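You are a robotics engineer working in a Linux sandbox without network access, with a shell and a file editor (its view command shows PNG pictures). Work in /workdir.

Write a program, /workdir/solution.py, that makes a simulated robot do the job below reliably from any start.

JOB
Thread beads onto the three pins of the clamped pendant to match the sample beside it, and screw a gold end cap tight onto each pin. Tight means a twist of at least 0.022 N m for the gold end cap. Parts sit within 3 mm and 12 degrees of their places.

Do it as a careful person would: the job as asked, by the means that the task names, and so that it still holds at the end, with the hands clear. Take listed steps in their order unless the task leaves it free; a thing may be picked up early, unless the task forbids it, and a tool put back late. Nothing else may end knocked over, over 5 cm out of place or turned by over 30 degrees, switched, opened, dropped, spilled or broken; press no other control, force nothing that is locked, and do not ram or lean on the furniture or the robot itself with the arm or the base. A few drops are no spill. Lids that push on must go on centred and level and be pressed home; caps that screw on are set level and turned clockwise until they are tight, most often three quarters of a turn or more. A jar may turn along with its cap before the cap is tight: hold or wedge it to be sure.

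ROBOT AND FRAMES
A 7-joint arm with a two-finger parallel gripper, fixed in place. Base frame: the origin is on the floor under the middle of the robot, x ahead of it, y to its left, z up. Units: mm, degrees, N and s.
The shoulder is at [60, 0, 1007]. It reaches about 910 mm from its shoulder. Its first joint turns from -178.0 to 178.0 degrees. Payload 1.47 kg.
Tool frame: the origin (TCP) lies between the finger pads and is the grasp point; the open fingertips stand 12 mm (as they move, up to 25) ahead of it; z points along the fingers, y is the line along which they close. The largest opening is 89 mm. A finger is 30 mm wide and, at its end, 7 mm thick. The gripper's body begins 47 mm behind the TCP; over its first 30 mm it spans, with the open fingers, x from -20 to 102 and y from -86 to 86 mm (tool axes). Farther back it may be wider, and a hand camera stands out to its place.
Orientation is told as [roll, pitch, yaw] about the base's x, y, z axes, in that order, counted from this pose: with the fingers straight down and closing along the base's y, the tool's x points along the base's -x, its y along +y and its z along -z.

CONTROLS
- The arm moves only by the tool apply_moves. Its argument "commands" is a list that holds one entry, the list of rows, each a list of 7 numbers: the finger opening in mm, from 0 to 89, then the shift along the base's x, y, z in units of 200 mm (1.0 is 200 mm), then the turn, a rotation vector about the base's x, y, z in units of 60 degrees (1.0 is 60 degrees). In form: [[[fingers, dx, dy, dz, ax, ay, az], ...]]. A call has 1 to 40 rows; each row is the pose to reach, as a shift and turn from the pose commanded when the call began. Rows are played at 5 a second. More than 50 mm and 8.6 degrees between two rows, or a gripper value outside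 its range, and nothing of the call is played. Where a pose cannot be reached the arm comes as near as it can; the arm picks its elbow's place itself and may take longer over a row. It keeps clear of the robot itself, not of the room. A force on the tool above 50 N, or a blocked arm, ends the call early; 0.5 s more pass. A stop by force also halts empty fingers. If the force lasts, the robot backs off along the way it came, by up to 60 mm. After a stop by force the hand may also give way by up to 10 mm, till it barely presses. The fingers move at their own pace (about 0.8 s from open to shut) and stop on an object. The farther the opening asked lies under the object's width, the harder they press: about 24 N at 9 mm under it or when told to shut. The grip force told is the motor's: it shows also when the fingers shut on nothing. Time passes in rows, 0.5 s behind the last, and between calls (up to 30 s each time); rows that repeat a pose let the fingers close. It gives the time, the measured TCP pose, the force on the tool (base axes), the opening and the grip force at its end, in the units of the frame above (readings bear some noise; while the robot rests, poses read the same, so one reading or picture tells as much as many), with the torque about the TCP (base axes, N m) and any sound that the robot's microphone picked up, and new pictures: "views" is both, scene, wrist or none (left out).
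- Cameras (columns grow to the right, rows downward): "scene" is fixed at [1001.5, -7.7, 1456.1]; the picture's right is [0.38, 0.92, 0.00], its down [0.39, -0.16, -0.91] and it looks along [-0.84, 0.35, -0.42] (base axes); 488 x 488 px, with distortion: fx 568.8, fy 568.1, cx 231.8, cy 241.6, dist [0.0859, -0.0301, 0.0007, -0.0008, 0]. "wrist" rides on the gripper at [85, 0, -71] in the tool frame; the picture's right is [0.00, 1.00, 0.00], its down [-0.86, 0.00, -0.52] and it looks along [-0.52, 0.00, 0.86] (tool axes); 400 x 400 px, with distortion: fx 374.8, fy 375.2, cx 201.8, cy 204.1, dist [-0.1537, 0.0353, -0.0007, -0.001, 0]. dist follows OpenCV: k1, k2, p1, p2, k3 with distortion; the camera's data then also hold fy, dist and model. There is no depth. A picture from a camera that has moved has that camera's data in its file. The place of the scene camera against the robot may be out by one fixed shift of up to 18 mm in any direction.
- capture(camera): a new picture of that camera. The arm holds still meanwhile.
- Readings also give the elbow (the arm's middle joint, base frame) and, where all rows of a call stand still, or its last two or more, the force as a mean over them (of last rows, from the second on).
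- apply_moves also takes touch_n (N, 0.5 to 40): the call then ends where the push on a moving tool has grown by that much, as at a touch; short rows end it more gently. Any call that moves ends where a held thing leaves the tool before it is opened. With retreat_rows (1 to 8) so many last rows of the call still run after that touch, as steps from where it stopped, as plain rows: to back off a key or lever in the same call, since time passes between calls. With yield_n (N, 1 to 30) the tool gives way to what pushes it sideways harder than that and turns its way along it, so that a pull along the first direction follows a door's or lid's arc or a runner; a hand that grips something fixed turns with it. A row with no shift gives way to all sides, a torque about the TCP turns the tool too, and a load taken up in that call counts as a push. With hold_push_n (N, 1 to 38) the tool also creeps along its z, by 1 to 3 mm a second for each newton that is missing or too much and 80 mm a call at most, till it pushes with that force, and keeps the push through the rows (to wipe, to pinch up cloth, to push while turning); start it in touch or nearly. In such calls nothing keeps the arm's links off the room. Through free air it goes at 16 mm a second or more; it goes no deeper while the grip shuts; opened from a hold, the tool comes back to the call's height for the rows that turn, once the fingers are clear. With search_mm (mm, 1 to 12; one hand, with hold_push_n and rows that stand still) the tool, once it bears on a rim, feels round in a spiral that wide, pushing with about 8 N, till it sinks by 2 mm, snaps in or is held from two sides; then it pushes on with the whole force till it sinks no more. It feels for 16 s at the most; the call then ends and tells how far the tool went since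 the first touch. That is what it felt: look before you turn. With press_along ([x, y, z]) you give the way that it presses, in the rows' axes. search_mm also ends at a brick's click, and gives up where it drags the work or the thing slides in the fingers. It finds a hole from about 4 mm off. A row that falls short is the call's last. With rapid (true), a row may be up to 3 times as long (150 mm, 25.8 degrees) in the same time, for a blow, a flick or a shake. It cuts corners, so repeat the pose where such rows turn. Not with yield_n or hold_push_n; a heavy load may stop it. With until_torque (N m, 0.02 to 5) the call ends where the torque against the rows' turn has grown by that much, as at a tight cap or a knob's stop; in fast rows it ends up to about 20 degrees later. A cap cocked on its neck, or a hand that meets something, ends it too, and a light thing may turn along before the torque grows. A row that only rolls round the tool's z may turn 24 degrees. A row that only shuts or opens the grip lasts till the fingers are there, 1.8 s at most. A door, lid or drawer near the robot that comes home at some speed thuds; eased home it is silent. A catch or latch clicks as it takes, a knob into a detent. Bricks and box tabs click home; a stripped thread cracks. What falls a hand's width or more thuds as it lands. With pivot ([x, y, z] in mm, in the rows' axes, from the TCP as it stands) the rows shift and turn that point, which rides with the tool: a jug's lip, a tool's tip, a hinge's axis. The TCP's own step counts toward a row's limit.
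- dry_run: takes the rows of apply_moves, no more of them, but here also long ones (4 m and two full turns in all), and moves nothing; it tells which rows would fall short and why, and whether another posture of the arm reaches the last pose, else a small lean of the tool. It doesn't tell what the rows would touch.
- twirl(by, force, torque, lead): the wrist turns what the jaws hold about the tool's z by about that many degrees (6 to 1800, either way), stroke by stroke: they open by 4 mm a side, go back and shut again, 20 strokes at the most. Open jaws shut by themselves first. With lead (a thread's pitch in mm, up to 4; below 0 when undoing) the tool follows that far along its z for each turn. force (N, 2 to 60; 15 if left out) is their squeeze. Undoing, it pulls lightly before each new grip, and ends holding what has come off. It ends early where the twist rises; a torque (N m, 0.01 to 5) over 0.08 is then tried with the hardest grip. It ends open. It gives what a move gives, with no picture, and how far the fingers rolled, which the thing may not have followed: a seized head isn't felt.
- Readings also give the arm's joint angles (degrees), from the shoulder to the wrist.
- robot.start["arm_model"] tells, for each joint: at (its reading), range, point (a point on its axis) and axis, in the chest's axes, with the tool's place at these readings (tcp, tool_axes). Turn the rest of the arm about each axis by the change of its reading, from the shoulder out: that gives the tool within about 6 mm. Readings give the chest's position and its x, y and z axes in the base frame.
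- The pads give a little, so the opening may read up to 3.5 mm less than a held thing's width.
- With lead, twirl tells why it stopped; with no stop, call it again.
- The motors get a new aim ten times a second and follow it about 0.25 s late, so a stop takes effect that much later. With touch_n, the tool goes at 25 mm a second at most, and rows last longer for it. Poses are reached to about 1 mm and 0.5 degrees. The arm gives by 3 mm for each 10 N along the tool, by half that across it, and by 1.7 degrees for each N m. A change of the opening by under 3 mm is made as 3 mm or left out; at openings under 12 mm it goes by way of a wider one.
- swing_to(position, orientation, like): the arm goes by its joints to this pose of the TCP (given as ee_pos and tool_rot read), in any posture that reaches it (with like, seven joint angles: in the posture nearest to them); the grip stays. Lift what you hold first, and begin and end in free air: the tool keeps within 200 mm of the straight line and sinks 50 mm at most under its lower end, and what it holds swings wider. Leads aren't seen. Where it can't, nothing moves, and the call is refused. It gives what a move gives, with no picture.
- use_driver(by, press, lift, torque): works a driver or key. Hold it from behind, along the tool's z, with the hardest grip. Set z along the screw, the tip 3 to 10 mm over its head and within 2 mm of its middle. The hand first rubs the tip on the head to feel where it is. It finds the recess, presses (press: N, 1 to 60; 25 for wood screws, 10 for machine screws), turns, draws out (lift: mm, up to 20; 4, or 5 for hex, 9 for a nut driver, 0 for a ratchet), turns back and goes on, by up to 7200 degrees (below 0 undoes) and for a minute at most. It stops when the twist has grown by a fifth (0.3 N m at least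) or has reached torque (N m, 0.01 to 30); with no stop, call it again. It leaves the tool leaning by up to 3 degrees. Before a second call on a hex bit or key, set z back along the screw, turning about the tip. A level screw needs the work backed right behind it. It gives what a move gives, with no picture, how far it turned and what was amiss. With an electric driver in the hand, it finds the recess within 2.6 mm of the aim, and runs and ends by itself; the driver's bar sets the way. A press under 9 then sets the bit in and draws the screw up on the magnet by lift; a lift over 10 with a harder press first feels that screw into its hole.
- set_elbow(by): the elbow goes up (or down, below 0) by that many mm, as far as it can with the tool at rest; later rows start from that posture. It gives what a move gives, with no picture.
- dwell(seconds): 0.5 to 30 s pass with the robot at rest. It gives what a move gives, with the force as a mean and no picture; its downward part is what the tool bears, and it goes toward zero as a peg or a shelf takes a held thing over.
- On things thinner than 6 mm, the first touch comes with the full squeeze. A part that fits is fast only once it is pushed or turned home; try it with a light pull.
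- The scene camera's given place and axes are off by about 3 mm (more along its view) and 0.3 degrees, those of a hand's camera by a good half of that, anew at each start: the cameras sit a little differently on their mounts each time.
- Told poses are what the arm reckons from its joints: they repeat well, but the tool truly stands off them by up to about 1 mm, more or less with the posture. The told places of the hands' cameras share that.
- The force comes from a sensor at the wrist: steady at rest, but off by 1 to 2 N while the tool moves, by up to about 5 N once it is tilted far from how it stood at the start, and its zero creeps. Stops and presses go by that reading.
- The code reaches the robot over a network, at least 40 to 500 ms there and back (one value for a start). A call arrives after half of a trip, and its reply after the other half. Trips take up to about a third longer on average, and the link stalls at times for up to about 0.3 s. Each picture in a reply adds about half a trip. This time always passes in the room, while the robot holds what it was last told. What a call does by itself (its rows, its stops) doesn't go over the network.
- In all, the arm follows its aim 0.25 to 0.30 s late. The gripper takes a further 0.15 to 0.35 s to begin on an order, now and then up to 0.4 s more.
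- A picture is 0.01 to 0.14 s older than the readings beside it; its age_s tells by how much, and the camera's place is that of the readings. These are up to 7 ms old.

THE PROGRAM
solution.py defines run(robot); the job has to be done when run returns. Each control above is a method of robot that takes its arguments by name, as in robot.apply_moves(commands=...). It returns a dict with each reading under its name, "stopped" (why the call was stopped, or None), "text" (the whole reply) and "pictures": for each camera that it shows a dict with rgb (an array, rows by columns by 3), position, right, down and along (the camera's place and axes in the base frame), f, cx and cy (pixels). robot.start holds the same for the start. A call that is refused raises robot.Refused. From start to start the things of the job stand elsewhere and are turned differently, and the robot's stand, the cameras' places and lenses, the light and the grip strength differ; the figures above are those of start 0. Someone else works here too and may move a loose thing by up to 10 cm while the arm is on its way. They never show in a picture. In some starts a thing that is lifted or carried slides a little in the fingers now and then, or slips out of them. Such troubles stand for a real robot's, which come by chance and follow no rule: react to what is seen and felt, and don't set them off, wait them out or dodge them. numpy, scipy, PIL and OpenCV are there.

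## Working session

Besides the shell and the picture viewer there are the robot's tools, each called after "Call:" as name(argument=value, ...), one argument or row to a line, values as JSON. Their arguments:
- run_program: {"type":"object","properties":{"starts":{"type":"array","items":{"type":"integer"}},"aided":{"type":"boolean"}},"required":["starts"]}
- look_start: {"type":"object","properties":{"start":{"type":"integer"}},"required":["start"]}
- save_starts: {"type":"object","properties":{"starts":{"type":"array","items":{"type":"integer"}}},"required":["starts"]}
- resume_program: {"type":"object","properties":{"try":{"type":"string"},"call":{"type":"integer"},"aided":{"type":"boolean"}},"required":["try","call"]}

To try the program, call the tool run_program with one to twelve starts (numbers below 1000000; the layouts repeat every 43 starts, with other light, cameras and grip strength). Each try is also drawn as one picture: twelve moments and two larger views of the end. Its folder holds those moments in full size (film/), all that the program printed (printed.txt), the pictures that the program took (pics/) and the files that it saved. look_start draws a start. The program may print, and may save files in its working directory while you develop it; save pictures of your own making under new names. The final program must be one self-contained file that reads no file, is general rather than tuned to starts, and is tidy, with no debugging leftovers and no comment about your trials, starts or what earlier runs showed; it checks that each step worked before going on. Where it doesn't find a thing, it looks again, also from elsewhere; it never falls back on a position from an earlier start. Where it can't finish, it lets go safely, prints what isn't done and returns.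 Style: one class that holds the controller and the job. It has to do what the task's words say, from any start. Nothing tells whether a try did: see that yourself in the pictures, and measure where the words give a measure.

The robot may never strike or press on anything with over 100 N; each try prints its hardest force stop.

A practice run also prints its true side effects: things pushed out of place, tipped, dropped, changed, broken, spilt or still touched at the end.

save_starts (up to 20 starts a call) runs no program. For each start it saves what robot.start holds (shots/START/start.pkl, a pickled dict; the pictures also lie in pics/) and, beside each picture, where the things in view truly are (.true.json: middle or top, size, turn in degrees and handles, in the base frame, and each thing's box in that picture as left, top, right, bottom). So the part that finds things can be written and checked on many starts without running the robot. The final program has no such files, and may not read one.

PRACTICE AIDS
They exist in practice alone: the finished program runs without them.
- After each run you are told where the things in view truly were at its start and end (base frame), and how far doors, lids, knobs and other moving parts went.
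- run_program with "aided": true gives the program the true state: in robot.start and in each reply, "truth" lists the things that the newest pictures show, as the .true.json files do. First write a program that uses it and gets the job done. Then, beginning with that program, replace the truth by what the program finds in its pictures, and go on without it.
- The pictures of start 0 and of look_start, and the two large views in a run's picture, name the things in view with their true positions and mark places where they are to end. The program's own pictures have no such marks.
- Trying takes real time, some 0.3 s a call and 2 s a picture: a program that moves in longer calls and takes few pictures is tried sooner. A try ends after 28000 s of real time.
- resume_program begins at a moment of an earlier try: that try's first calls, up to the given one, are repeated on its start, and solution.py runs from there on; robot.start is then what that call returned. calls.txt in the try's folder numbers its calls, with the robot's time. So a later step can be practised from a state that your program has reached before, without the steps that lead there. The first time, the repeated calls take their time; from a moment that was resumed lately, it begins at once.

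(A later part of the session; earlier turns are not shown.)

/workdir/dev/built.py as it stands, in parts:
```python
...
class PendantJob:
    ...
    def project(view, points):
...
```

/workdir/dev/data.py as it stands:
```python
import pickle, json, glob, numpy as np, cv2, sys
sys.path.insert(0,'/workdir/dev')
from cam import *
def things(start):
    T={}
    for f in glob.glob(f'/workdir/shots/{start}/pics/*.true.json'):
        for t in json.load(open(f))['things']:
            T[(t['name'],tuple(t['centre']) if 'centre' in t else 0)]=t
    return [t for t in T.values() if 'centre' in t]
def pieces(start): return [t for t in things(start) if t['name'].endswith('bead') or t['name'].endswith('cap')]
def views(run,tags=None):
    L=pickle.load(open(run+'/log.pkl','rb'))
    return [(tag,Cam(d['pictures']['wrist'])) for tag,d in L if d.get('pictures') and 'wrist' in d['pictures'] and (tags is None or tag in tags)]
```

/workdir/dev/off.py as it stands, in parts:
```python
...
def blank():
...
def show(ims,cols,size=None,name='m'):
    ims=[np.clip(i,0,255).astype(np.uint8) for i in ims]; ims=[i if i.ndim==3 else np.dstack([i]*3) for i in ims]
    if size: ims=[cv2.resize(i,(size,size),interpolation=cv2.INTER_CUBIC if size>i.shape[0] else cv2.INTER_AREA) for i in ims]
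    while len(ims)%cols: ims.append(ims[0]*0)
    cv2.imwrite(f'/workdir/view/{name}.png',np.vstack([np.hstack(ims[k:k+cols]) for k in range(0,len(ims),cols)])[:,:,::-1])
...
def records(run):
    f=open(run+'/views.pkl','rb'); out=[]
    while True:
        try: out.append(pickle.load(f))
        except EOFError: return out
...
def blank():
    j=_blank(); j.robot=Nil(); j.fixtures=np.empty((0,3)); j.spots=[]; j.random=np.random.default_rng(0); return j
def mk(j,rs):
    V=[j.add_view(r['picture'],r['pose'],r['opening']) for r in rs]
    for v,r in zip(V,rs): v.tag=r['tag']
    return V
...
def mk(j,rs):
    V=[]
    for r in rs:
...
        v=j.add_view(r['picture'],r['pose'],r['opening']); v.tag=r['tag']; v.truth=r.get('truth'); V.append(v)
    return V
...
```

```bash
cd /workdir; for s in 40 5; do echo == $s; grep '^# ' runs/020_start$s/calls.log | grep -v '^# view\|tints\|tips\|entry\|hover\|gripped' | cut -c1-150; done
```

```text
== 40
# clamp namespace(match=np.float32(0.63755584), turn=np.float64(92.0), place=array([417.75,  81.01, 950.9 ])) 950.9 [0.08 0.08]
# bias [-0.14 -1.94 -0.55  0.04 -0.02  0.03] [0.11 0.12 0.14 0.12 0.04 0.03]
# pins [ 411.98   44.92 1020.4   412.03   78.87 1020.4   412.19  112.79 1020.4 ] [-1.9   1.58 -0.   -0.03 -0.04  0.07] 0.06258442933352626
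# felt True [ 412.03   78.87 1083.65] 1079.6
# pins [ 411.95   44.9  1009.1   412.02   78.86 1009.1   412.2   112.82 1009.1 ] [-1.89  1.62  4.05 -0.03 -0.04  0.09] 0.058559895209668866
# sample namespace(match=np.float32(0.77340275), turn=np.float64(76.0), place=array([ 391.02, -245.14,  939.6 ]))
# placed [ 388.85 -247.85  939.6 ] 74.2653312303535 [33.84 34.1 ]
# inspect pink [ 361.47 -139.69  948.6 ] cube standing [ 362.24 -140.24  951.16    0.      0.     63.23] 5.1 1.06 | cube leaning 0.64
# inspect pink [488.93 146.97 948.6 ] barrel standing [489.29 146.8  947.31   0.     0.     0.  ] 0.2 0.95 | round leaning 0.64
# grip [495.09 148.35 966.21  15.     0.  ] [-6.   0.  18.9] True 0  42 room 9.2 0.35
# travel short [ 372.7   46.  1129.5  -83.4    0.1] [ 363.92   38.47 1102.48  -90.21    0.  ] stopped in row 18: the held thing left the tool; the com
# lost
# inspect pink [393.76 196.38 948.6 ] barrel standing [391.96 196.8  952.57   0.     0.     0.  ] 5.5 0.93 | round standing 0.67
# grip [390.8  201.15 971.47 105.     0.  ] [-4.5 -0.  18.9] True 0  27 room 10.0 0.14
# in hand barrel 0.3 1.62 0.3 1.62 0.0
# down to -48.6 0.9 13.6
# inspect teal [361.62 -52.58 948.6 ] cube standing [359.43 -54.09 951.23   0.     0.    68.5 ] 5.1 1.19 | cube lying 0.74
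# grip [ 359.43  -54.09  971.13 -111.5     0.  ] [ 0.   0.  19.9] True 0  38 room 19.6 0.46
# in hand cube 0.1 1.69 0.1 1.69 0.0
# down to -33.8 0.5 13.1
# inspect pale [486.03 -97.58 948.6 ] round standing [483.82 -98.3  951.57   0.     0.     0.  ] 5.2 0.99 | cube standing 0.68
# grip [ 483.82  -98.3   971.22 -105.      0.  ] [ 0.    0.   19.65] True 0  41 room 17.9 0.5
# in hand round -0.1 0.82 -0.1 0.82 -0.5
# down to -21.0 0.1 14.7
# inspect pink [443.3  196.97 948.6 ] round standing [442.05 197.43 951.41   0.     0.     0.  ] 5.1 1.2 | hexagonal standing 0.81
# inspect pink [369.55  48.74 948.6 ] barrel standing [368.79  47.99 947.35   0.     0.     0.  ] 0.2 0.93 | round standing 0.71
# grip [ 363.42   44.89  969.48 -150.    -30.  ] [ 5.7   0.   22.27] False -30  421 room 4.5 1.0
# set down [416.85 -51.26 952.98] 7.941197902938939
# inspect pink [417.91 -50.75 948.6 ] barrel standing [418.15 -52.19 952.26   0.     0.     0.  ] 5.2 0.92 | round standing 0.63
# grip [418.15 -52.19 971.16 -75.     0.  ] [ 0.   0.  18.9] True 0  37 room 14.6 0.44
# in hand barrel 0.2 1.53 0.2 1.53 0.0
# down to -48.8 0.4 13.6
# inspect teal [340.01 195.27 948.6 ] barrel standing [341.72 196.97 952.65   0.     0.     0.  ] 5.5 1.01 | cube standing 0.67
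# inspect teal [338.98 246.07 948.6 ] cube standing [341.52 246.88 951.39   0.     0.    64.86] 5.3 1.1 | round standing 0.69
# grip [341.52 246.88 971.29  64.86   0.  ] [ 0.   0.  19.9] True 0  38 room 38.7 0.47
# in hand cube -0.4 1.6 -0.4 1.6 0.0
# down to -33.5 0.5 13.1
# inspect pale [481.6  234.49 948.6 ] cube lying [478.53 234.08 945.87 158.99  90.     0.  ] -0.1 0.48 | hexagonal lying 0.41
# inspect pale [476.47 377.88 948.6 ] round standing [473.26 376.49 946.28   0.     0.     0.  ] -0.1 0.8 | cube standing 0.55
# grip [467.26 376.49 965.93  -0.     0.  ] [ 6.    0.   19.65] True 0  16 room 99.0 0.01
# in hand round 0.6 0.76 0.6 0.76 0.0
# down to -21.0 -0.1 14.7
# inspect pale [375.95 396.   948.6 ] ribbed standing [372.42 393.61 944.92   0.     0.     0.  ] 0.8 0.63 | ribbed leaning 0.55
# grip [372.42 393.61 966.82  90.     0.  ] [ 0.   0.  21.9] True 0  0 room 99.0 0.0
# in hand ribbed 0.5 1.28 0.5 1.28 0.0
# down to -69.5 1.0 14.0
# inspect purple [477.78 -60.82 948.6 ] round standing [479.9  -62.2  951.67   0.     0.     0.  ] 5.3 0.89 | barrel standing 0.78
# inspect purple [ 420.59 -192.82  948.6 ] hexagonal standing [ 418.44 -193.82  946.21    0.      0.     37.56] 0.6 0.88 | cube standing 0.71
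# grip [ 425.63 -176.4   969.27   67.56  -20.  ] [-9.82 -0.   28.11] False -20  516 room 0.0 0.53
# inspect purple [ 418.05 -192.52  948.6 ] hexagonal standing [ 418.27 -193.95  945.73    0.      0.     41.61] 0.1 0.95 | round standing 0.78
# grip [ 422.12 -182.37  969.36   71.61  -30.  ] [ 1.25 -0.   26.57] False -30  639 room 0.5 0.64
# set down [ 492.3  -215.66  947.07] 5.05125100588225
# inspect purple [ 491.52 -216.38  948.6 ] hexagonal standing [ 492.23 -216.06  945.28    0.      0.     32.48] -0.3 0.98 | round standing 0.67
# grip [ 492.23 -216.06  965.68    2.48    0.  ] [ 0.   0.  20.4] True 0  41 room 12.7 0.49
# in hand hexagonal -0.8 0.58 -0.8 0.58 0.0
# down to -61.4 -0.1 15.6
# inspect pink [441.43 196.6  948.6 ] round standing [442.05 197.88 951.47   0.     0.     0.  ] 5.1 1.19 | hexagonal standing 0.75
# grip [442.05 197.88 971.12  75.     0.  ] [ 0.    0.   19.65] True 0  40 room 9.1 0.49
# in hand round -0.0 0.49 -0.0 0.49 0.0
# down to -49.3 -0.2 14.7
# inspect blue [310.11   6.59 948.6 ] barrel standing [311.     7.13 947.13   0.     0.     0.  ] 0.0 1.01 | barrel leaning 0.74
# grip [311.     7.13 966.03 105.     0.  ] [ 0.   0.  18.9] True 0  31 room 11.1 0.39
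# in hand barrel -10.0 0.73 -0.2 0.64 0.0
# down to -35.4 -0.0 13.6
# inspect pale [480.86 234.15 948.6 ] cube lying [478.42 234.33 945.9  158.6   90.     0.  ] -0.1 0.52 | hexagonal lying 0.45
# grip [488.98 230.19 968.59 -21.4  -20.  ] [-2.9   0.   25.21] False 70  181 room 40.0 0.5
# set down [507.4  294.42 948.55] 0.40956242004585874
# inspect pale [506.05 294.96 948.6 ] cube standing [503.99 296.31 946.33   0.     0.    63.63] 0.2 0.79 | barrel leaning 0.52
# grip [498.61 298.98 966.23 -26.37   0.  ] [ 6.  -0.  19.9] True 0  18 room 99.0 0.08
# in hand cube 0.5 1.07 0.5 1.07 0.0
# down to -20.9 -0.7 13.1
# inspect gold [391.08 246.84 948.6 ] cap standing [391.53 247.2  951.41   0.     0.     0.  ] 4.7 0.78 | cap lying 0.5
# grip [391.53 247.2  970.71  75.     0.  ] [ 0.   0.  19.3] True 0  4 room 38.7 0.04
# in hand cap -0.2 1.07 -0.2 1.07 0.0
# cap down to -5.4
# caught True 0.0
# stroke False [ 412.    45.2 1079.9 -128.2    0. ] [0.2, 0.03, 0.01] 16.6 12.4
# stroke False [ 412.6   45.7 1079.9 -127.6    0.1] [0.04, 0.04, 0.01] 16.1 12.4
# stroke False [ 411.9   45.3 1080.2 -128.1   -0.1] [0.15, 0.02, 0.03] 15.9 12.4
# stroke False [ 411.7   44.7 1080.1   87.9    0.1] [0.03, 0.02, -0.01] 15.9 12.4
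# stroke True [ 411.7   44.7 1080.6   16.4    0.1] [0.09, 0.03, -0.01] 16.2 12.4
# inspect gold [ 406.48 -108.77  948.6 ] cap lying [ 406.49 -107.75  950.27  362.82   90.      0.  ] 4.7 0.81 | cap leaning 0.53
# grip [ 416.95 -107.23  971.32    2.82   -7.  ] [-7.83  0.   22.17] False 83  232 room 11.3 0.15
# set down [ 491.89 -215.76  948.96] 2.8097313152027255
# inspect gold [ 495.94 -212.04  948.6 ] cap standing [ 494.78 -210.7   946.66    0.      0.      0.  ] -0.0 0.76 | cap leaning 0.51
# grip [ 494.78 -210.7   965.96  -15.      0.  ] [ 0.   0.  19.3] True 0  2 room 11.4 0.02
# in hand cap -0.4 1.64 -0.4 1.64 0.0
# cap down to -4.8
# caught True 0.0
# stroke False [ 412.2  112.9 1079.4   78.3   -0.3] [0.07, 0.0, 0.01] 16.7 12.4
# stroke True [ 412.4  112.8 1079.6  -21.6   -0.3] [-0.01, 0.08, 0.01] 16.6 12.4
# stroke False [ 412.2  112.4 1079.2  -79.9   -0.4] [-0.03, 0.01, 0.01] 15.0 12.4
# stroke True [ 412.3  112.8 1080.1  -40.     0. ] [0.03, 0.03, 0.01] 18.7 12.4
# stroke False [ 412.3  113.  1079.5 -117.2   -0.1] [-0.01, 0.08, 0.01] 16.2 12.0
# stroke False [ 412.1  112.5 1079.3  -75.     0. ] [0.0, 0.0, 0.0] 15.3 12.0
# stroke True [ 412.4  112.7 1080.8  -16.7   -0.1] [-0.01, 0.07, -0.01] 16.1 12.4
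# inspect gold [ 518.65 -107.83  948.6 ] cap standing [ 517.7  -106.59  946.63    0.      0.      0.  ] -0.1 0.73 | cap leaning 0.55
# grip [ 517.7  -106.59  965.93   60.      0.  ] [ 0.   0.  19.3] True 0  3 room 64.5 0.02
# in hand cap 0.2 1.33 0.2 1.33 0.0
# cap down to -4.9
# caught True 0.09999999999990905
# stroke False [ 412.4   78.9 1101.1 -122.8    0.4] [0.01, 0.02, 0.01] 16.5 12.4
# stroke False [ 412.2   79.1 1101.  -122.3    0.5] [-0.01, 0.0, -0.01] 16.1 12.4
# stroke False [ 412.2   79.2 1101.2 -122.6    0.4] [-0.05, -0.02, 0.01] 15.3 12.4
# stroke False [ 411.8   78.7 1101.2   97.7    0.4] [-0.09, -0.01, 0.01] 15.8 12.4
# stroke True [ 411.6   78.7 1101.3   21.5    0.3] [-0.04, -0.02, 0.01] 15.8 12.4
# Done: all beads are threaded and the three end caps are tight.
== 5
# clamp namespace(match=np.float32(0.7264996), turn=np.float64(136.0), place=array([231.45, 419.48, 945.3 ])) 945.3 [ 0.01 -0.03]
# bias [ 1.93 -0.6  -0.6   0.08 -0.01  0.08] [0.25 0.19 0.1  0.18 0.15 0.03]
# pins [ 258.37  394.6  1014.8   234.5   418.54 1014.8   210.56  442.57 1014.8 ] [ 0.2  -0.03  0.    0.    0.01  0.27] 0.06569617149501994
# felt True [ 234.5   418.54 1080.55] 1079.5
# pins [ 258.37  394.61 1009.    234.47  418.52 1009.    210.64  442.56 1009.  ] [ 0.19 -0.    1.05  0.    0.01  0.26] 0.02873805572212973
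# sample namespace(match=np.float32(0.713659), turn=np.float64(120.0), place=array([432.47, 142.52, 939.5 ]))
# placed [430.65 138.92 939.5 ] 120.78225766881903 [33.41 34.33]
# inspect pink [344.83 243.8  948.5 ] cube standing [345.32 245.21 951.19   0.     0.    17.47] 5.2 0.97 | round standing 0.69
# inspect pink [257.46 368.68 948.5 ] barrel standing [257.39 368.79 946.9    0.     0.     0.  ] -0.1 0.86 | barrel leaning 0.71
# grip [258.99 362.8  969.03 -75.   -30.  ] [ 5.7  -0.   22.27] False -30  443 room 4.2 1.0
# set down [449.7  243.86 947.41] 3.2411979029387794
# inspect pink [453.19 245.3  948.5 ] barrel standing [452.16 245.06 947.25   0.     0.     0.  ] 0.3 0.94 | round standing 0.68
# grip [454.41 248.96 966.15  60.     0.  ] [-4.5  0.  18.9] True 0  51 room 8.3 0.5
# in hand barrel -0.1 1.31 -0.1 1.31 0.0
# down to -49.0 0.3 13.6
# inspect teal [209.58 340.31 948.5 ] cube standing [210.04 340.3  946.03   0.     0.    77.69] 0.0 0.99 | cube leaning 0.76
# grip [207.65 329.37 968.86  77.69  40.  ] [-6.11 -0.   24.68] False 40  161 room 11.8 0.38
# set down [509.42 228.69 946.53] 1.8667140223753904
# inspect teal [508.08 230.14 948.5 ] cube standing [509.08 229.76 946.05   0.     0.    29.05] 0.1 0.88 | cube leaning 0.72
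# grip [503.83 226.84 965.95  29.05   0.  ] [ 6.  -0.  19.9] True 0  18 room 22.4 0.07
# in hand cube 0.8 0.92 0.8 0.92 0.0
# down to -33.7 0.3 13.3
# inspect pale [398.17 402.75 948.5 ] round standing [397.88 402.89 946.32   0.     0.     0.  ] 0.1 0.96 | cube standing 0.66
# grip [397.88 402.89 965.97  45.     0.  ] [ 0.    0.   19.65] True 0  31 room 33.5 0.36
# in hand round 1.5 0.52 1.5 0.52 0.0
# down to -20.7 0.1 15.1
# inspect pink [144.4  501.18 948.5 ] barrel standing [142.75 500.31 952.37   0.     0.     0.  ] 5.4 0.99 | cube standing 0.72
# grip [142.75 500.31 971.27 135.     0.  ] [ 0.   0.  18.9] True 0  43 room 9.7 0.46
# in hand barrel -0.1 0.56 -0.1 0.56 0.0
# down to -48.8 0.7 13.3
# inspect teal [120.13 418.68 948.5 ] barrel standing [118.33 419.48 952.45   0.     0.     0.  ] 5.4 1.17 | round standing 0.81
# inspect teal [ 58.07 475.69 948.5 ] cube standing [ 56.92 476.9  951.11   0.     0.    11.01] 5.1 1.12 | round standing 0.76
# grip [ 51.03 475.75 971.01 191.01   0.  ] [-6.  -0.  19.9] True 0  35 room 63.5 0.29
# in hand cube -0.5 0.2 -0.5 0.2 0.0
# down to -34.2 0.1 13.3
# inspect pale [110.35 550.56 948.5 ] cube standing [109.46 549.76 950.91   0.     0.    72.5 ] 4.9 0.99 | cube lying 0.63
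# inspect pale [  8.73 582.23 948.5 ] ribbed standing [  8.35 580.8  944.46   0.     0.     0.  ] 0.5 0.83 | ribbed leaning 0.68
# inspect pale [ 34.   620.59 948.5 ] round standing [ 33.68 618.58 945.46   0.     0.     0.  ] -0.8 0.79 | cube standing 0.6
# grip [ 29.44 614.33 965.11  45.     0.  ] [ 6.   -0.   19.65] True 0  16 room 99.0 0.01
# in hand round 0.2 0.67 0.2 0.67 0.0
# down to -21.5 -0.4 15.1
# inspect pale [  9.19 582.35 948.5 ] ribbed standing [  8.57 580.81 944.72   0.     0.     0.  ] 0.7 0.85 | ribbed leaning 0.68
# grip [  8.57 580.81 966.62 135.     0.  ] [ 0.   0.  21.9] True 0  1 room 99.0 0.01
# in hand ribbed 0.4 0.93 0.4 0.93 0.0
# down to -69.2 1.3 13.6
# inspect purple [347.51 386.54 948.5 ] round standing [349.43 385.94 951.16   0.     0.     0.  ] 4.9 0.89 | barrel standing 0.78
# inspect purple [379.18 277.76 948.5 ] hexagonal standing [381.57 279.65 950.36   0.     0.    32.25] 4.9 0.84 | cube standing 0.69
# grip [375.58 279.41 970.76   2.25   0.  ] [ 6.   0.  20.4] True 0  35 room 14.5 0.25
# in hand hexagonal -0.7 1.09 -0.7 1.09 0.0
# down to -61.1 0.2 15.6
# inspect pink [209.56 576.3  948.5 ] round standing [209.75 575.01 945.73   0.     0.     0.  ] -0.5 0.98 | cube standing 0.74
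# grip [204.56 572.01 965.38 210.     0.  ] [-6.    0.   19.65] True 0  16 room 18.3 0.02
# in hand round -1.5 0.63 -1.5 0.63 0.0
# down to -24.8 24.3 13.9
# searched -49.2 [ 1.6  -0.58]
# down to -49.2 -0.1 13.9
# inspect blue [312.53 278.98 948.5 ] barrel standing [311.41 281.35 951.75   0.     0.     0.  ] 4.7 1.09 | round standing 0.67
# grip [312.86 281.74 970.65 195.     0.  ] [ 1.5  0.  18.9] True 0  47 room 25.1 0.53
# in hand barrel -0.4 0.54 -0.4 0.54 0.0
# down to -36.0 -0.6 13.6
# inspect pale [110.16 550.63 948.5 ] cube standing [109.64 549.75 950.88   0.     0.    72.93] 4.9 0.97 | cube lying 0.6
# grip [107.88 544.02 970.78  72.93   0.  ] [ 6.  -0.  19.9] True 0  39 room 37.7 0.31
# in hand cube -9.1 0.98 0.1 0.78 0.0
# down to -21.0 -0.8 13.3
# inspect gold [357.68 337.75 948.5 ] cap standing [356.39 338.33 951.81   0.     0.     0.  ] 5.2 0.77 | cap lying 0.56
# grip [353.49 337.55 971.11  15.     0.  ] [ 3.   0.  19.3] True 0  18 room 17.7 0.08
# in hand cap -0.0 0.67 -0.0 0.67 0.0
# cap down to -4.4
# caught True 0.0
# stroke False [ 258.4  394.6 1080.   -71.6   -0.1] [0.05, 0.07, 0.01] 14.3 12.4
# stroke False [ 258.6  394.6 1079.9  -71.8   -0. ] [0.01, 0.06, 0.02] 17.4 12.4
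# stroke False [ 258.6  394.7 1079.9  -71.7   -0. ] [0.06, 0.04, 0.02] 13.1 12.4
# stroke False [ 258.6  394.6 1080.1  121.    -0. ] [0.04, 0.07, 0.02] 13.2 12.4
# stroke True [ 258.5  394.6 1079.9   43.9   -0.2] [0.04, 0.11, 0.02] 15.3 12.4
# inspect gold [ 68.03 520.17 948.5 ] cap standing [ 68.01 520.25 951.31   0.     0.     0.  ] 4.7 0.72 | cap lying 0.5
# grip [ 68.01 520.25 970.61  45.     0.  ] [ 0.   0.  19.3] True 0  5 room 60.6 0.06
# in hand cap -0.3 1.48 -0.3 1.48 0.0
# cap down to -5.0
# caught True 0.0
# stroke False [ 210.5  442.9 1080.3  -63.9   -0.2] [0.08, 0.02, 0.02] 14.9 12.4
# stroke False [ 210.6  442.7 1079.8  -63.8   -0.2] [0.06, -0.03, 0.03] 14.7 12.4
# stroke False [ 210.3  443.6 1080.   -64.    -0.1] [0.11, 0.16, 0.03] 14.2 12.4
# stroke False [ 210.4  442.9 1080.1  128.6   -0.2] [0.1, 0.03, 0.03] 14.9 12.1
# stroke True [ 210.6  442.8 1080.    49.5   -0.4] [0.09, 0.07, 0.01] 13.1 12.4
# inspect gold [523.1  281.82 948.5 ] cap standing [521.56 281.59 946.51   0.     0.     0.  ] -0.1 0.75 | cap leaning 0.52
# grip [521.56 281.59 965.81  90.     0.  ] [ 0.   0.  19.3] True 0  15 room 33.3 0.17
# in hand cap -0.3 0.94 -0.3 0.94 0.0
# cap down to -4.6
# caught True 0.0
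# stroke False [ 234.5  418.6 1100.3  -67.7   -0.6] [0.05, 0.07, 0.02] 14.6 12.4
# stroke False [ 234.4  418.7 1100.6  -67.7   -0.6] [0.04, 0.05, 0.03] 17.3 12.4
# stroke False [ 234.5  418.6 1100.4  -67.8   -0.7] [0.06, 0.03, 0.03] 13.7 12.4
# stroke False [ 234.6  418.6 1100.8  129.1   -0.6] [0.09, -0.02, 0.01] 17.4 12.4
# stroke True [ 234.6  418.6 1100.7   49.4   -0.8] [0.08, 0.01, -0.01] 15.6 12.4
# Done: all beads are threaded and the three end caps are tight.
```

```bash
cd /workdir; cat dev/off.py; cat dev/t26.py
```

```text
# offline access to the program's class
import glob, pickle, sys, time, numpy as np, cv2
from data import things, pieces
src=''.join(open(f).read() for f in sorted(glob.glob('/workdir/src/*.py')))
exec(compile(src,'/workdir/dev/built.py','exec')); open('/workdir/dev/built.py','w').write(src)
np.set_printoptions(suppress=True,linewidth=170,precision=2)
def pose_of(d):
    R=Rotation.from_euler('xyz',d['tool_rot'],degrees=True).as_matrix()@np.diag([-1.,1,-1])
    return np.array([*d['ee_pos'],np.degrees(np.arctan2(R[0,1],-R[1,1])),np.degrees(np.arctan2(R[2,0],-R[2,2]))])
def blank():
    j=PendantJob.__new__(PendantJob); j.cast=np.zeros(2,np.float32); j.mount=np.zeros(6); j.bias=np.zeros(6); j.shoulder=np.array([60,0,1007.]); j.bench=942.; return j
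def load(j,run,tags=None):
    V=[];last=None
    for tag,d in pickle.load(open(run+'/log.pkl','rb')):
        if 'ee_pos' in d: last=d
        if d.get('pictures') and 'wrist' in d['pictures'] and (tags is None or tag in tags):
            v=j.add_view(d['pictures']['wrist'],pose_of(last),last['gripper_width']); v.tag=tag; V.append(v)
    return V
def show(ims,cols,size=None,name='m'):
    ims=[np.clip(i,0,255).astype(np.uint8) for i in ims]; ims=[i if i.ndim==3 else np.dstack([i]*3) for i in ims]
    if size: ims=[cv2.resize(i,(size,size),interpolation=cv2.INTER_CUBIC if size>i.shape[0] else cv2.INTER_AREA) for i in ims]
    while len(ims)%cols: ims.append(ims[0]*0)
    cv2.imwrite(f'/workdir/view/{name}.png',np.vstack([np.hstack(ims[k:k+cols]) for k in range(0,len(ims),cols)])[:,:,::-1])
class Nil:
    def keep(s,*a): pass
def records(run):
    f=open(run+'/views.pkl','rb'); out=[]
    while True:
        try: out.append(pickle.load(f))
        except EOFError: return out
_blank=blank
def blank():
    j=_blank(); j.robot=Nil(); j.fixtures=np.empty((0,3)); j.spots=[]; j.random=np.random.default_rng(0); return j
def mk(j,rs):
    V=[j.add_view(r['picture'],r['pose'],r['opening']) for r in rs]
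    for v,r in zip(V,rs): v.tag=r['tag']
    return V
import re, json, os
def setup(run):
    """Replays the set-up of a run offline; gives the job and the close-view pairs."""
    rs=records(run); j=blank(); log=open(run+'/calls.log').read()
    m=re.search(r'# clamp namespace\(match=\S+ turn=np.float64\((.*?)\), place=array\(\[(.*?)\]',log)
    j.clamp=SimpleNamespace(turn=float(m[1]),place=np.array(eval(m[2]),float)); j.bench=j.clamp.place[2]
    j.outward=j.azimuth(j.clamp.place)+j.wrap(j.clamp.turn+90-j.azimuth(j.clamp.place),180)
    j.balance_colours(mk(j,[r for r in rs if 'find_clamp' in r['tag']]))
    import io,contextlib
    with contextlib.redirect_stdout(io.StringIO()): j.fit_pins(mk(j,[r for r in rs if 'measure_pins' in r['tag']]))
    j.add_fixture(j.clamp,CLAMP_BLOCKS)
    m=re.findall(r'# sample namespace\(match=\S+ turn=np.float64\((.*?)\), place=array\(\[(.*?)\]',log)[-1]
    j.model=SimpleNamespace(turn=float(m[0]),place=np.array(eval(m[1]),float)); j.add_fixture(j.model,SAMPLE_BLOCKS)
    j.log=log; j.rs=rs
    return j
def pairs(j):
    out=[]
    for m in re.finditer(r'# spot (\w+) \[(.*?)\] (\S+)\n((?:(?!# spot).*\n)*)',j.log):
        ks=[int(k) for k in re.findall(r'# view (\d+)',m[4])]
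        if 'travel short' in m[4] or len(ks)<2: continue
        out.append((SimpleNamespace(colour=m[1],place=np.array(m[2].split(),float),strength=float(m[3])),ks[:2]))
    return out
def overlay(j,fit,view,size=160,half=16):
    mid=fit.guess[:3]; ch=j.outline_map(view,mid,fit.spot.colour); s=375/np.linalg.norm(mid-view.place); c=j.project(view,mid); k=size/(2*half*s)
    M=np.array([[k,0,size/2-k*c[0]],[0,k,size/2-k*c[1]]]); im=cv2.warpAffine(view.rgb,M,(size,size),flags=cv2.INTER_CUBIC); im=np.clip(im*(190/np.percentile(im,97)),0,255).astype(np.uint8)
    P=mid+ch.rays*j.outline_radii(fit.shape,fit.guess[None],ch)[0][:,None]
    for p in j.project(view,P)@M[:,:2].T+M[:,2]: cv2.circle(im,(int(p[0]*8),int(p[1]*8)),4,(0,255,0),-1,cv2.LINE_AA,3)
    m,a,f,o=(v[0] for v in j.stances(fit.guess[None])); e=m+a*np.sign(a@-ch.sight)*(SHAPES[fit.shape][1][-1][1]-BORE_SINK)
    for t in np.arange(0,6.28,0.52):
        p=j.project(view,e+BORE_RADIUS*(f*np.cos(t)+o*np.sin(t)))@M[:,:2].T+M[:,2]; cv2.circle(im,(int(p[0]*8),int(p[1]*8)),4,(255,255,0),-1,cv2.LINE_AA,3)
    return im

import io, contextlib
def quiet(): return contextlib.redirect_stdout(io.StringIO())
def mk(j,rs):
    V=[]
    for r in rs:
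        if 'state' in r and not getattr(j,'fixed',False): j.mount,j.cast,j.bias=r['state']['mount'],r['state']['cast'],r['state'].get('bias',j.bias)
        v=j.add_view(r['picture'],r['pose'],r['opening']); v.tag=r['tag']; v.truth=r.get('truth'); V.append(v)
    return V
def nums(t): return np.array(t.replace(',',' ').split(),float)
def setup2(run):
    """State of a full run after its set-up, from the log."""
    run=run if '/' in run else '/workdir/runs/'+run
    rs=records(run); j=blank(); log=open(run+'/calls.log').read(); j.log=log; j.rs=rs
    st=[r for r in rs if 'survey' in r['tag']][0]['state']; j.mount,j.cast,j.bench=st['mount'],st['cast'],st['bench']
    feet=nums(re.findall(r'# pins \[(.*?)\]',log)[-1]).reshape(3,3)
    j.outward=j.bearing(feet[2]-feet[0])-90; j.outward=j.azimuth(feet[1])+j.wrap(j.outward-j.azimuth(feet[1])); j.feet=feet
    j.clamp=SimpleNamespace(turn=j.outward+90,place=np.append(feet[1,:2],j.bench)); j.add_fixture(j.clamp,CLAMP_BLOCKS)
    m=re.findall(r'# sample namespace\(match=\S+ turn=np.float64\((.*?)\), place=array\(\[(.*?)\]',log)[-1]
    j.model=SimpleNamespace(turn=float(m[0]),place=nums(m[1])); j.add_fixture(j.model,SAMPLE_BLOCKS)
    j.overview=mk(j,[r for r in rs if 'find_sample' in r['tag']]); j.pose=j.overview[-1].pose
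    return j
from off import *
for run in sys.argv[1:]:
    j=setup2(run); j.fixed=True; V=mk(j,[r for r in j.rs if 'measure_pins' in r['tag']]); j.measure_bias(V[:2]+V[3:])
    j.mount[2]=0; j.fit_pins(V); print([p.tip for p in j.pins], j.bench+140)
```

```bash
cd /workdir; n=$(grep -n 'cap down' runs/020_start40/calls.log | sed -n 2p | cut -d: -f1); tail -n +$((n-1)) runs/020_start40/calls.log | grep -v '^# view' | sed 's/ j=\[[^]]*\] e=[0-9]*//; s/mean force.*//; s/the commanded.*//' | cut -c1-200 | head -48
```

```text
312 apply 11 {'touch_n': 4} t=705.9 p=[412.0, 113.1, 1080.2] r=[0.1, -0.1, -90.4] F=[0.4, -0.1, -0.2] T=[0.03, 0.09, 0.0] w=12.0/23.6 stopped in row 11: the force on the tool changed by as much as was
# cap down to -4.8
313 apply 13 {'until_torque': 0.05} t=709.9 p=[412.4, 112.6, 1080.1] r=[0.0, -0.1, 166.3] F=[0.1, -0.3, -0.6] T=[0.05, 0.02, 0.01] w=12.4/24.4  
314 apply 13 {'until_torque': 0.05} t=713.1 p=[412.0, 112.4, 1079.6] r=[-0.2, -0.2, 62.6] F=[0.1, -0.1, 1.9] T=[0.04, 0.05, 0.01] w=12.4/24.0  
315 apply 4 {'touch_n': 3} t=714.4 p=[412.0, 112.4, 1079.6] r=[-0.1, -0.2, 62.8] F=[0.3, -0.1, -1.0] T=[0.02, 0.05, 0.0] w=12.4/24.1 stopped in row 4: the force on the tool changed by as much as was a
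# caught True 0.0
316 apply 1  t=715.6 p=[412.0, 112.4, 1079.6] r=[-0.1, -0.2, 62.9] F=[0.3, -0.2, -0.5] T=[0.02, 0.04, 0.01] w=17.9/0.0  
317 apply 6  t=717.4 p=[412.1, 112.2, 1079.6] r=[-0.1, -0.2, -162.2] F=[0.7, -0.3, -0.4] T=[0.03, 0.11, 0.0] w=17.9/0.1  
318 apply 6  t=719.1 p=[411.8, 112.5, 1079.6] r=[0.2, -0.3, -27.2] F=[0.2, 0.0, -0.8] T=[-0.01, 0.01, 0.01] w=17.9/0.1  
319 apply 1  t=720.3 p=[412.1, 112.8, 1079.5] r=[0.2, -0.3, -27.3] F=[1.4, 1.4, -0.6] T=[0.05, 0.0, 0.0] w=12.4/16.3  
320 apply 7 {'until_torque': 0.045} t=721.9 p=[412.2, 112.9, 1079.4] r=[0.1, -0.3, -101.7] F=[0.4, -0.2, -0.8] T=[0.07, 0.0, 0.01] w=12.4/16.7 stopped in row 6: the torque grew by the amount asked; 
# stroke False [ 412.2  112.9 1079.4   78.3   -0.3] [0.07, 0.0, 0.01] 16.7 12.4
321 apply 1  t=723.5 p=[412.2, 112.9, 1079.4] r=[0.1, -0.3, -101.8] F=[0.0, -0.6, -0.8] T=[0.08, 0.0, 0.01] w=18.4/0.1  
322 apply 4  t=724.8 p=[412.4, 112.6, 1079.5] r=[0.1, -0.3, -172.0] F=[0.2, -0.3, -0.6] T=[0.03, 0.03, 0.01] w=18.4/0.1  
323 apply 1  t=726.0 p=[412.3, 112.9, 1079.6] r=[0.1, -0.3, -171.5] F=[0.0, 0.2, -0.6] T=[0.06, -0.01, 0.0] w=12.4/16.8  
324 apply 8 {'until_torque': 0.045} t=729.0 p=[412.4, 112.8, 1079.6] r=[0.2, -0.3, 158.4] F=[0.6, -0.2, -0.6] T=[-0.01, 0.08, 0.01] w=12.4/16.6  
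# stroke True [ 412.4  112.8 1079.6  -21.6   -0.3] [-0.01, 0.08, 0.01] 16.6 12.4
325 apply 1  t=730.2 p=[412.4, 112.8, 1079.6] r=[0.2, -0.3, 158.4] F=[0.5, 0.0, -0.7] T=[-0.01, 0.07, 0.01] w=17.7/0.0  
326 apply 4  t=731.6 p=[411.7, 113.1, 1079.3] r=[0.1, -0.3, -114.2] F=[-0.1, -0.3, -0.3] T=[0.04, 0.0, 0.01] w=17.7/0.0  
327 apply 4  t=733.0 p=[411.7, 113.0, 1079.2] r=[0.1, -0.2, -27.2] F=[0.4, -0.1, -0.4] T=[0.01, 0.06, 0.0] w=17.7/0.1  
328 apply 1  t=734.4 p=[411.6, 112.9, 1079.3] r=[0.1, -0.2, -27.3] F=[-0.1, -0.4, -0.3] T=[-0.02, 0.03, 0.0] w=12.4/15.2  
329 apply 7 {'until_torque': 0.045} t=736.7 p=[412.2, 112.8, 1079.1] r=[0.1, -0.3, -162.6] F=[0.2, -0.4, -0.4] T=[0.01, 0.05, 0.01] w=12.4/14.8  
330 apply 7 {'until_torque': 0.045} t=738.6 p=[412.2, 112.4, 1079.2] r=[0.2, -0.4, 100.1] F=[-0.3, 0.0, -0.4] T=[-0.03, 0.01, 0.01] w=12.4/15.0 stopped in row 7: the torque grew by the amount asked; 
# stroke False [ 412.2  112.4 1079.2  -79.9   -0.4] [-0.03, 0.01, 0.01] 15.0 12.4
331 apply 1  t=739.8 p=[412.2, 112.3, 1079.2] r=[0.2, -0.4, 100.1] F=[0.0, 0.1, -0.4] T=[-0.02, 0.0, 0.01] w=17.7/0.1  
332 apply 2  t=740.8 p=[412.4, 112.5, 1080.2] r=[0.1, 0.1, 100.1] F=[0.2, 0.0, -0.7] T=[-0.01, 0.03, 0.01] w=17.7/0.0  
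333 apply 4  t=742.1 p=[412.2, 112.8, 1080.2] r=[0.1, 0.0, 170.2] F=[0.4, 0.0, -1.0] T=[-0.01, 0.07, 0.0] w=17.7/0.0  
334 apply 1  t=743.3 p=[412.3, 112.8, 1080.1] r=[0.1, 0.0, 170.1] F=[0.3, 0.0, -1.1] T=[-0.01, 0.06, 0.01] w=12.4/18.7  
335 apply 8 {'until_torque': 0.045} t=745.5 p=[412.3, 112.8, 1080.1] r=[0.2, 0.0, 140.0] F=[0.2, -0.3, -0.7] T=[0.03, 0.03, 0.01] w=12.4/18.7  
# stroke True [ 412.3  112.8 1080.1  -40.     0. ] [0.03, 0.03, 0.01] 18.7 12.4
336 apply 1  t=747.0 p=[412.3, 112.8, 1080.1] r=[0.1, 0.0, 140.0] F=[0.1, -0.4, -0.6] T=[0.04, 0.03, 0.0] w=18.4/0.0  
337 apply 5  t=748.6 p=[412.2, 112.9, 1080.2] r=[0.1, 0.1, -112.7] F=[0.1, 0.2, -0.8] T=[-0.04, 0.01, 0.0] w=18.4/0.0  
338 apply 4  t=750.0 p=[412.4, 112.5, 1079.8] r=[0.1, 0.1, -26.9] F=[0.1, 0.2, -0.8] T=[-0.04, 0.02, 0.01] w=18.4/0.1  
339 apply 1  t=751.2 p=[412.4, 112.7, 1079.9] r=[0.1, 0.1, -27.0] F=[0.5, 1.0, -0.5] T=[-0.07, 0.03, 0.01] w=12.4/16.5  
340 apply 7 {'until_torque': 0.045} t=753.2 p=[412.2, 112.8, 1079.8] r=[0.1, 0.0, -162.5] F=[-0.1, 0.3, -1.0] T=[-0.04, 0.0, 0.01] w=12.4/15.9  
341 apply 7 {'until_torque': 0.045} t=755.5 p=[412.3, 113.0, 1079.5] r=[0.2, -0.1, 62.8] F=[0.3, -0.1, -0.9] T=[-0.01, 0.08, 0.01] w=12.0/16.2  
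# stroke False [ 412.3  113.  1079.5 -117.2   -0.1] [-0.01, 0.08, 0.01] 16.2 12.0
342 apply 1  t=756.7 p=[412.3, 113.0, 1079.5] r=[0.2, -0.1, 62.9] F=[0.3, -0.1, -0.9] T=[0.0, 0.05, 0.01] w=17.7/0.2  
343 apply 6  t=758.7 p=[412.2, 113.1, 1080.2] r=[0.1, -0.1, -162.3] F=[-0.1, 0.3, -0.7] T=[-0.06, -0.01, 0.02] w=17.7/0.0  
344 apply 6  t=760.5 p=[412.4, 112.3, 1079.9] r=[0.2, -0.1, -27.0] F=[0.2, -0.3, -0.7] T=[0.03, 0.03, 0.01] w=17.7/0.1  
345 apply 1  t=761.7 p=[411.8, 113.0, 1079.6] r=[0.1, -0.1, -27.2] F=[-0.3, -1.3, -0.6] T=[-0.01, 0.05, 0.0] w=12.4/15.8  
346 apply 7 {'until_torque': 0.045} t=764.1 p=[412.2, 112.9, 1079.4] r=[0.1, -0.1, -162.4] F=[0.1, -0.6, -0.6] T=[0.03, 0.01, 0.01] w=12.0/15.3  
347 apply 7 {'until_torque': 0.045} t=766.2 p=[412.1, 112.5, 1079.3] r=[0.1, 0.0, 105.0] F=[-0.2, 0.2, -0.8] T=[0.0, 0.0, 0.0] w=12.0/15.3 stopped in row 6: the torque grew by the amount asked; 
# stroke False [ 412.1  112.5 1079.3  -75.     0. ] [0.0, 0.0, 0.0] 15.3 12.0
348 apply 1  t=767.4 p=[412.1, 112.5, 1079.3] r=[0.1, 0.0, 105.1] F=[-0.2, 0.2, -0.7] T=[-0.04, -0.02, 0.02] w=17.7/0.0  
349 apply 2  t=768.4 p=[412.3, 112.4, 1080.6] r=[0.1, 0.0, 105.1] F=[-0.1, -0.1, -0.9] T=[0.01, -0.01, 0.01] w=17.7/0.0  
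350 apply 4  t=769.7 p=[412.3, 112.4, 1080.9] r=[0.1, -0.1, 175.4] F=[0.0, 0.2, -0.4] T=[-0.04, 0.0, 0.02] w=17.7/0.0  
351 apply 1  t=770.9 p=[412.4, 112.7, 1080.8] r=[0.1, -0.1, 175.4] F=[0.0, -0.1, -0.7] T=[0.02, 0.0, 0.03] w=12.4/16.0  
```

```bash
cd /workdir/dev; cat > t30.py <<'EOF'
from off import *
rs=records('/workdir/runs/020_start2'); j=blank(); V=mk(j,[r for r in rs if 'measure_pins' in r['tag']][:5])
ims=[]
for v in V:
    im=v.rgb.copy()
    for p,c in (((246.35,359.74),(255,0,0)),((234.5,348.1),(0,255,0))):
        for z in (1023,1060):
            q=j.project(v,np.array([*p,z],float)); cv2.circle(im,(int(q[0]),int(q[1])),2,c,-1)
    ims.append(im)
show(ims,3)
EOF
python t30.py
```

```text
(no output)
```

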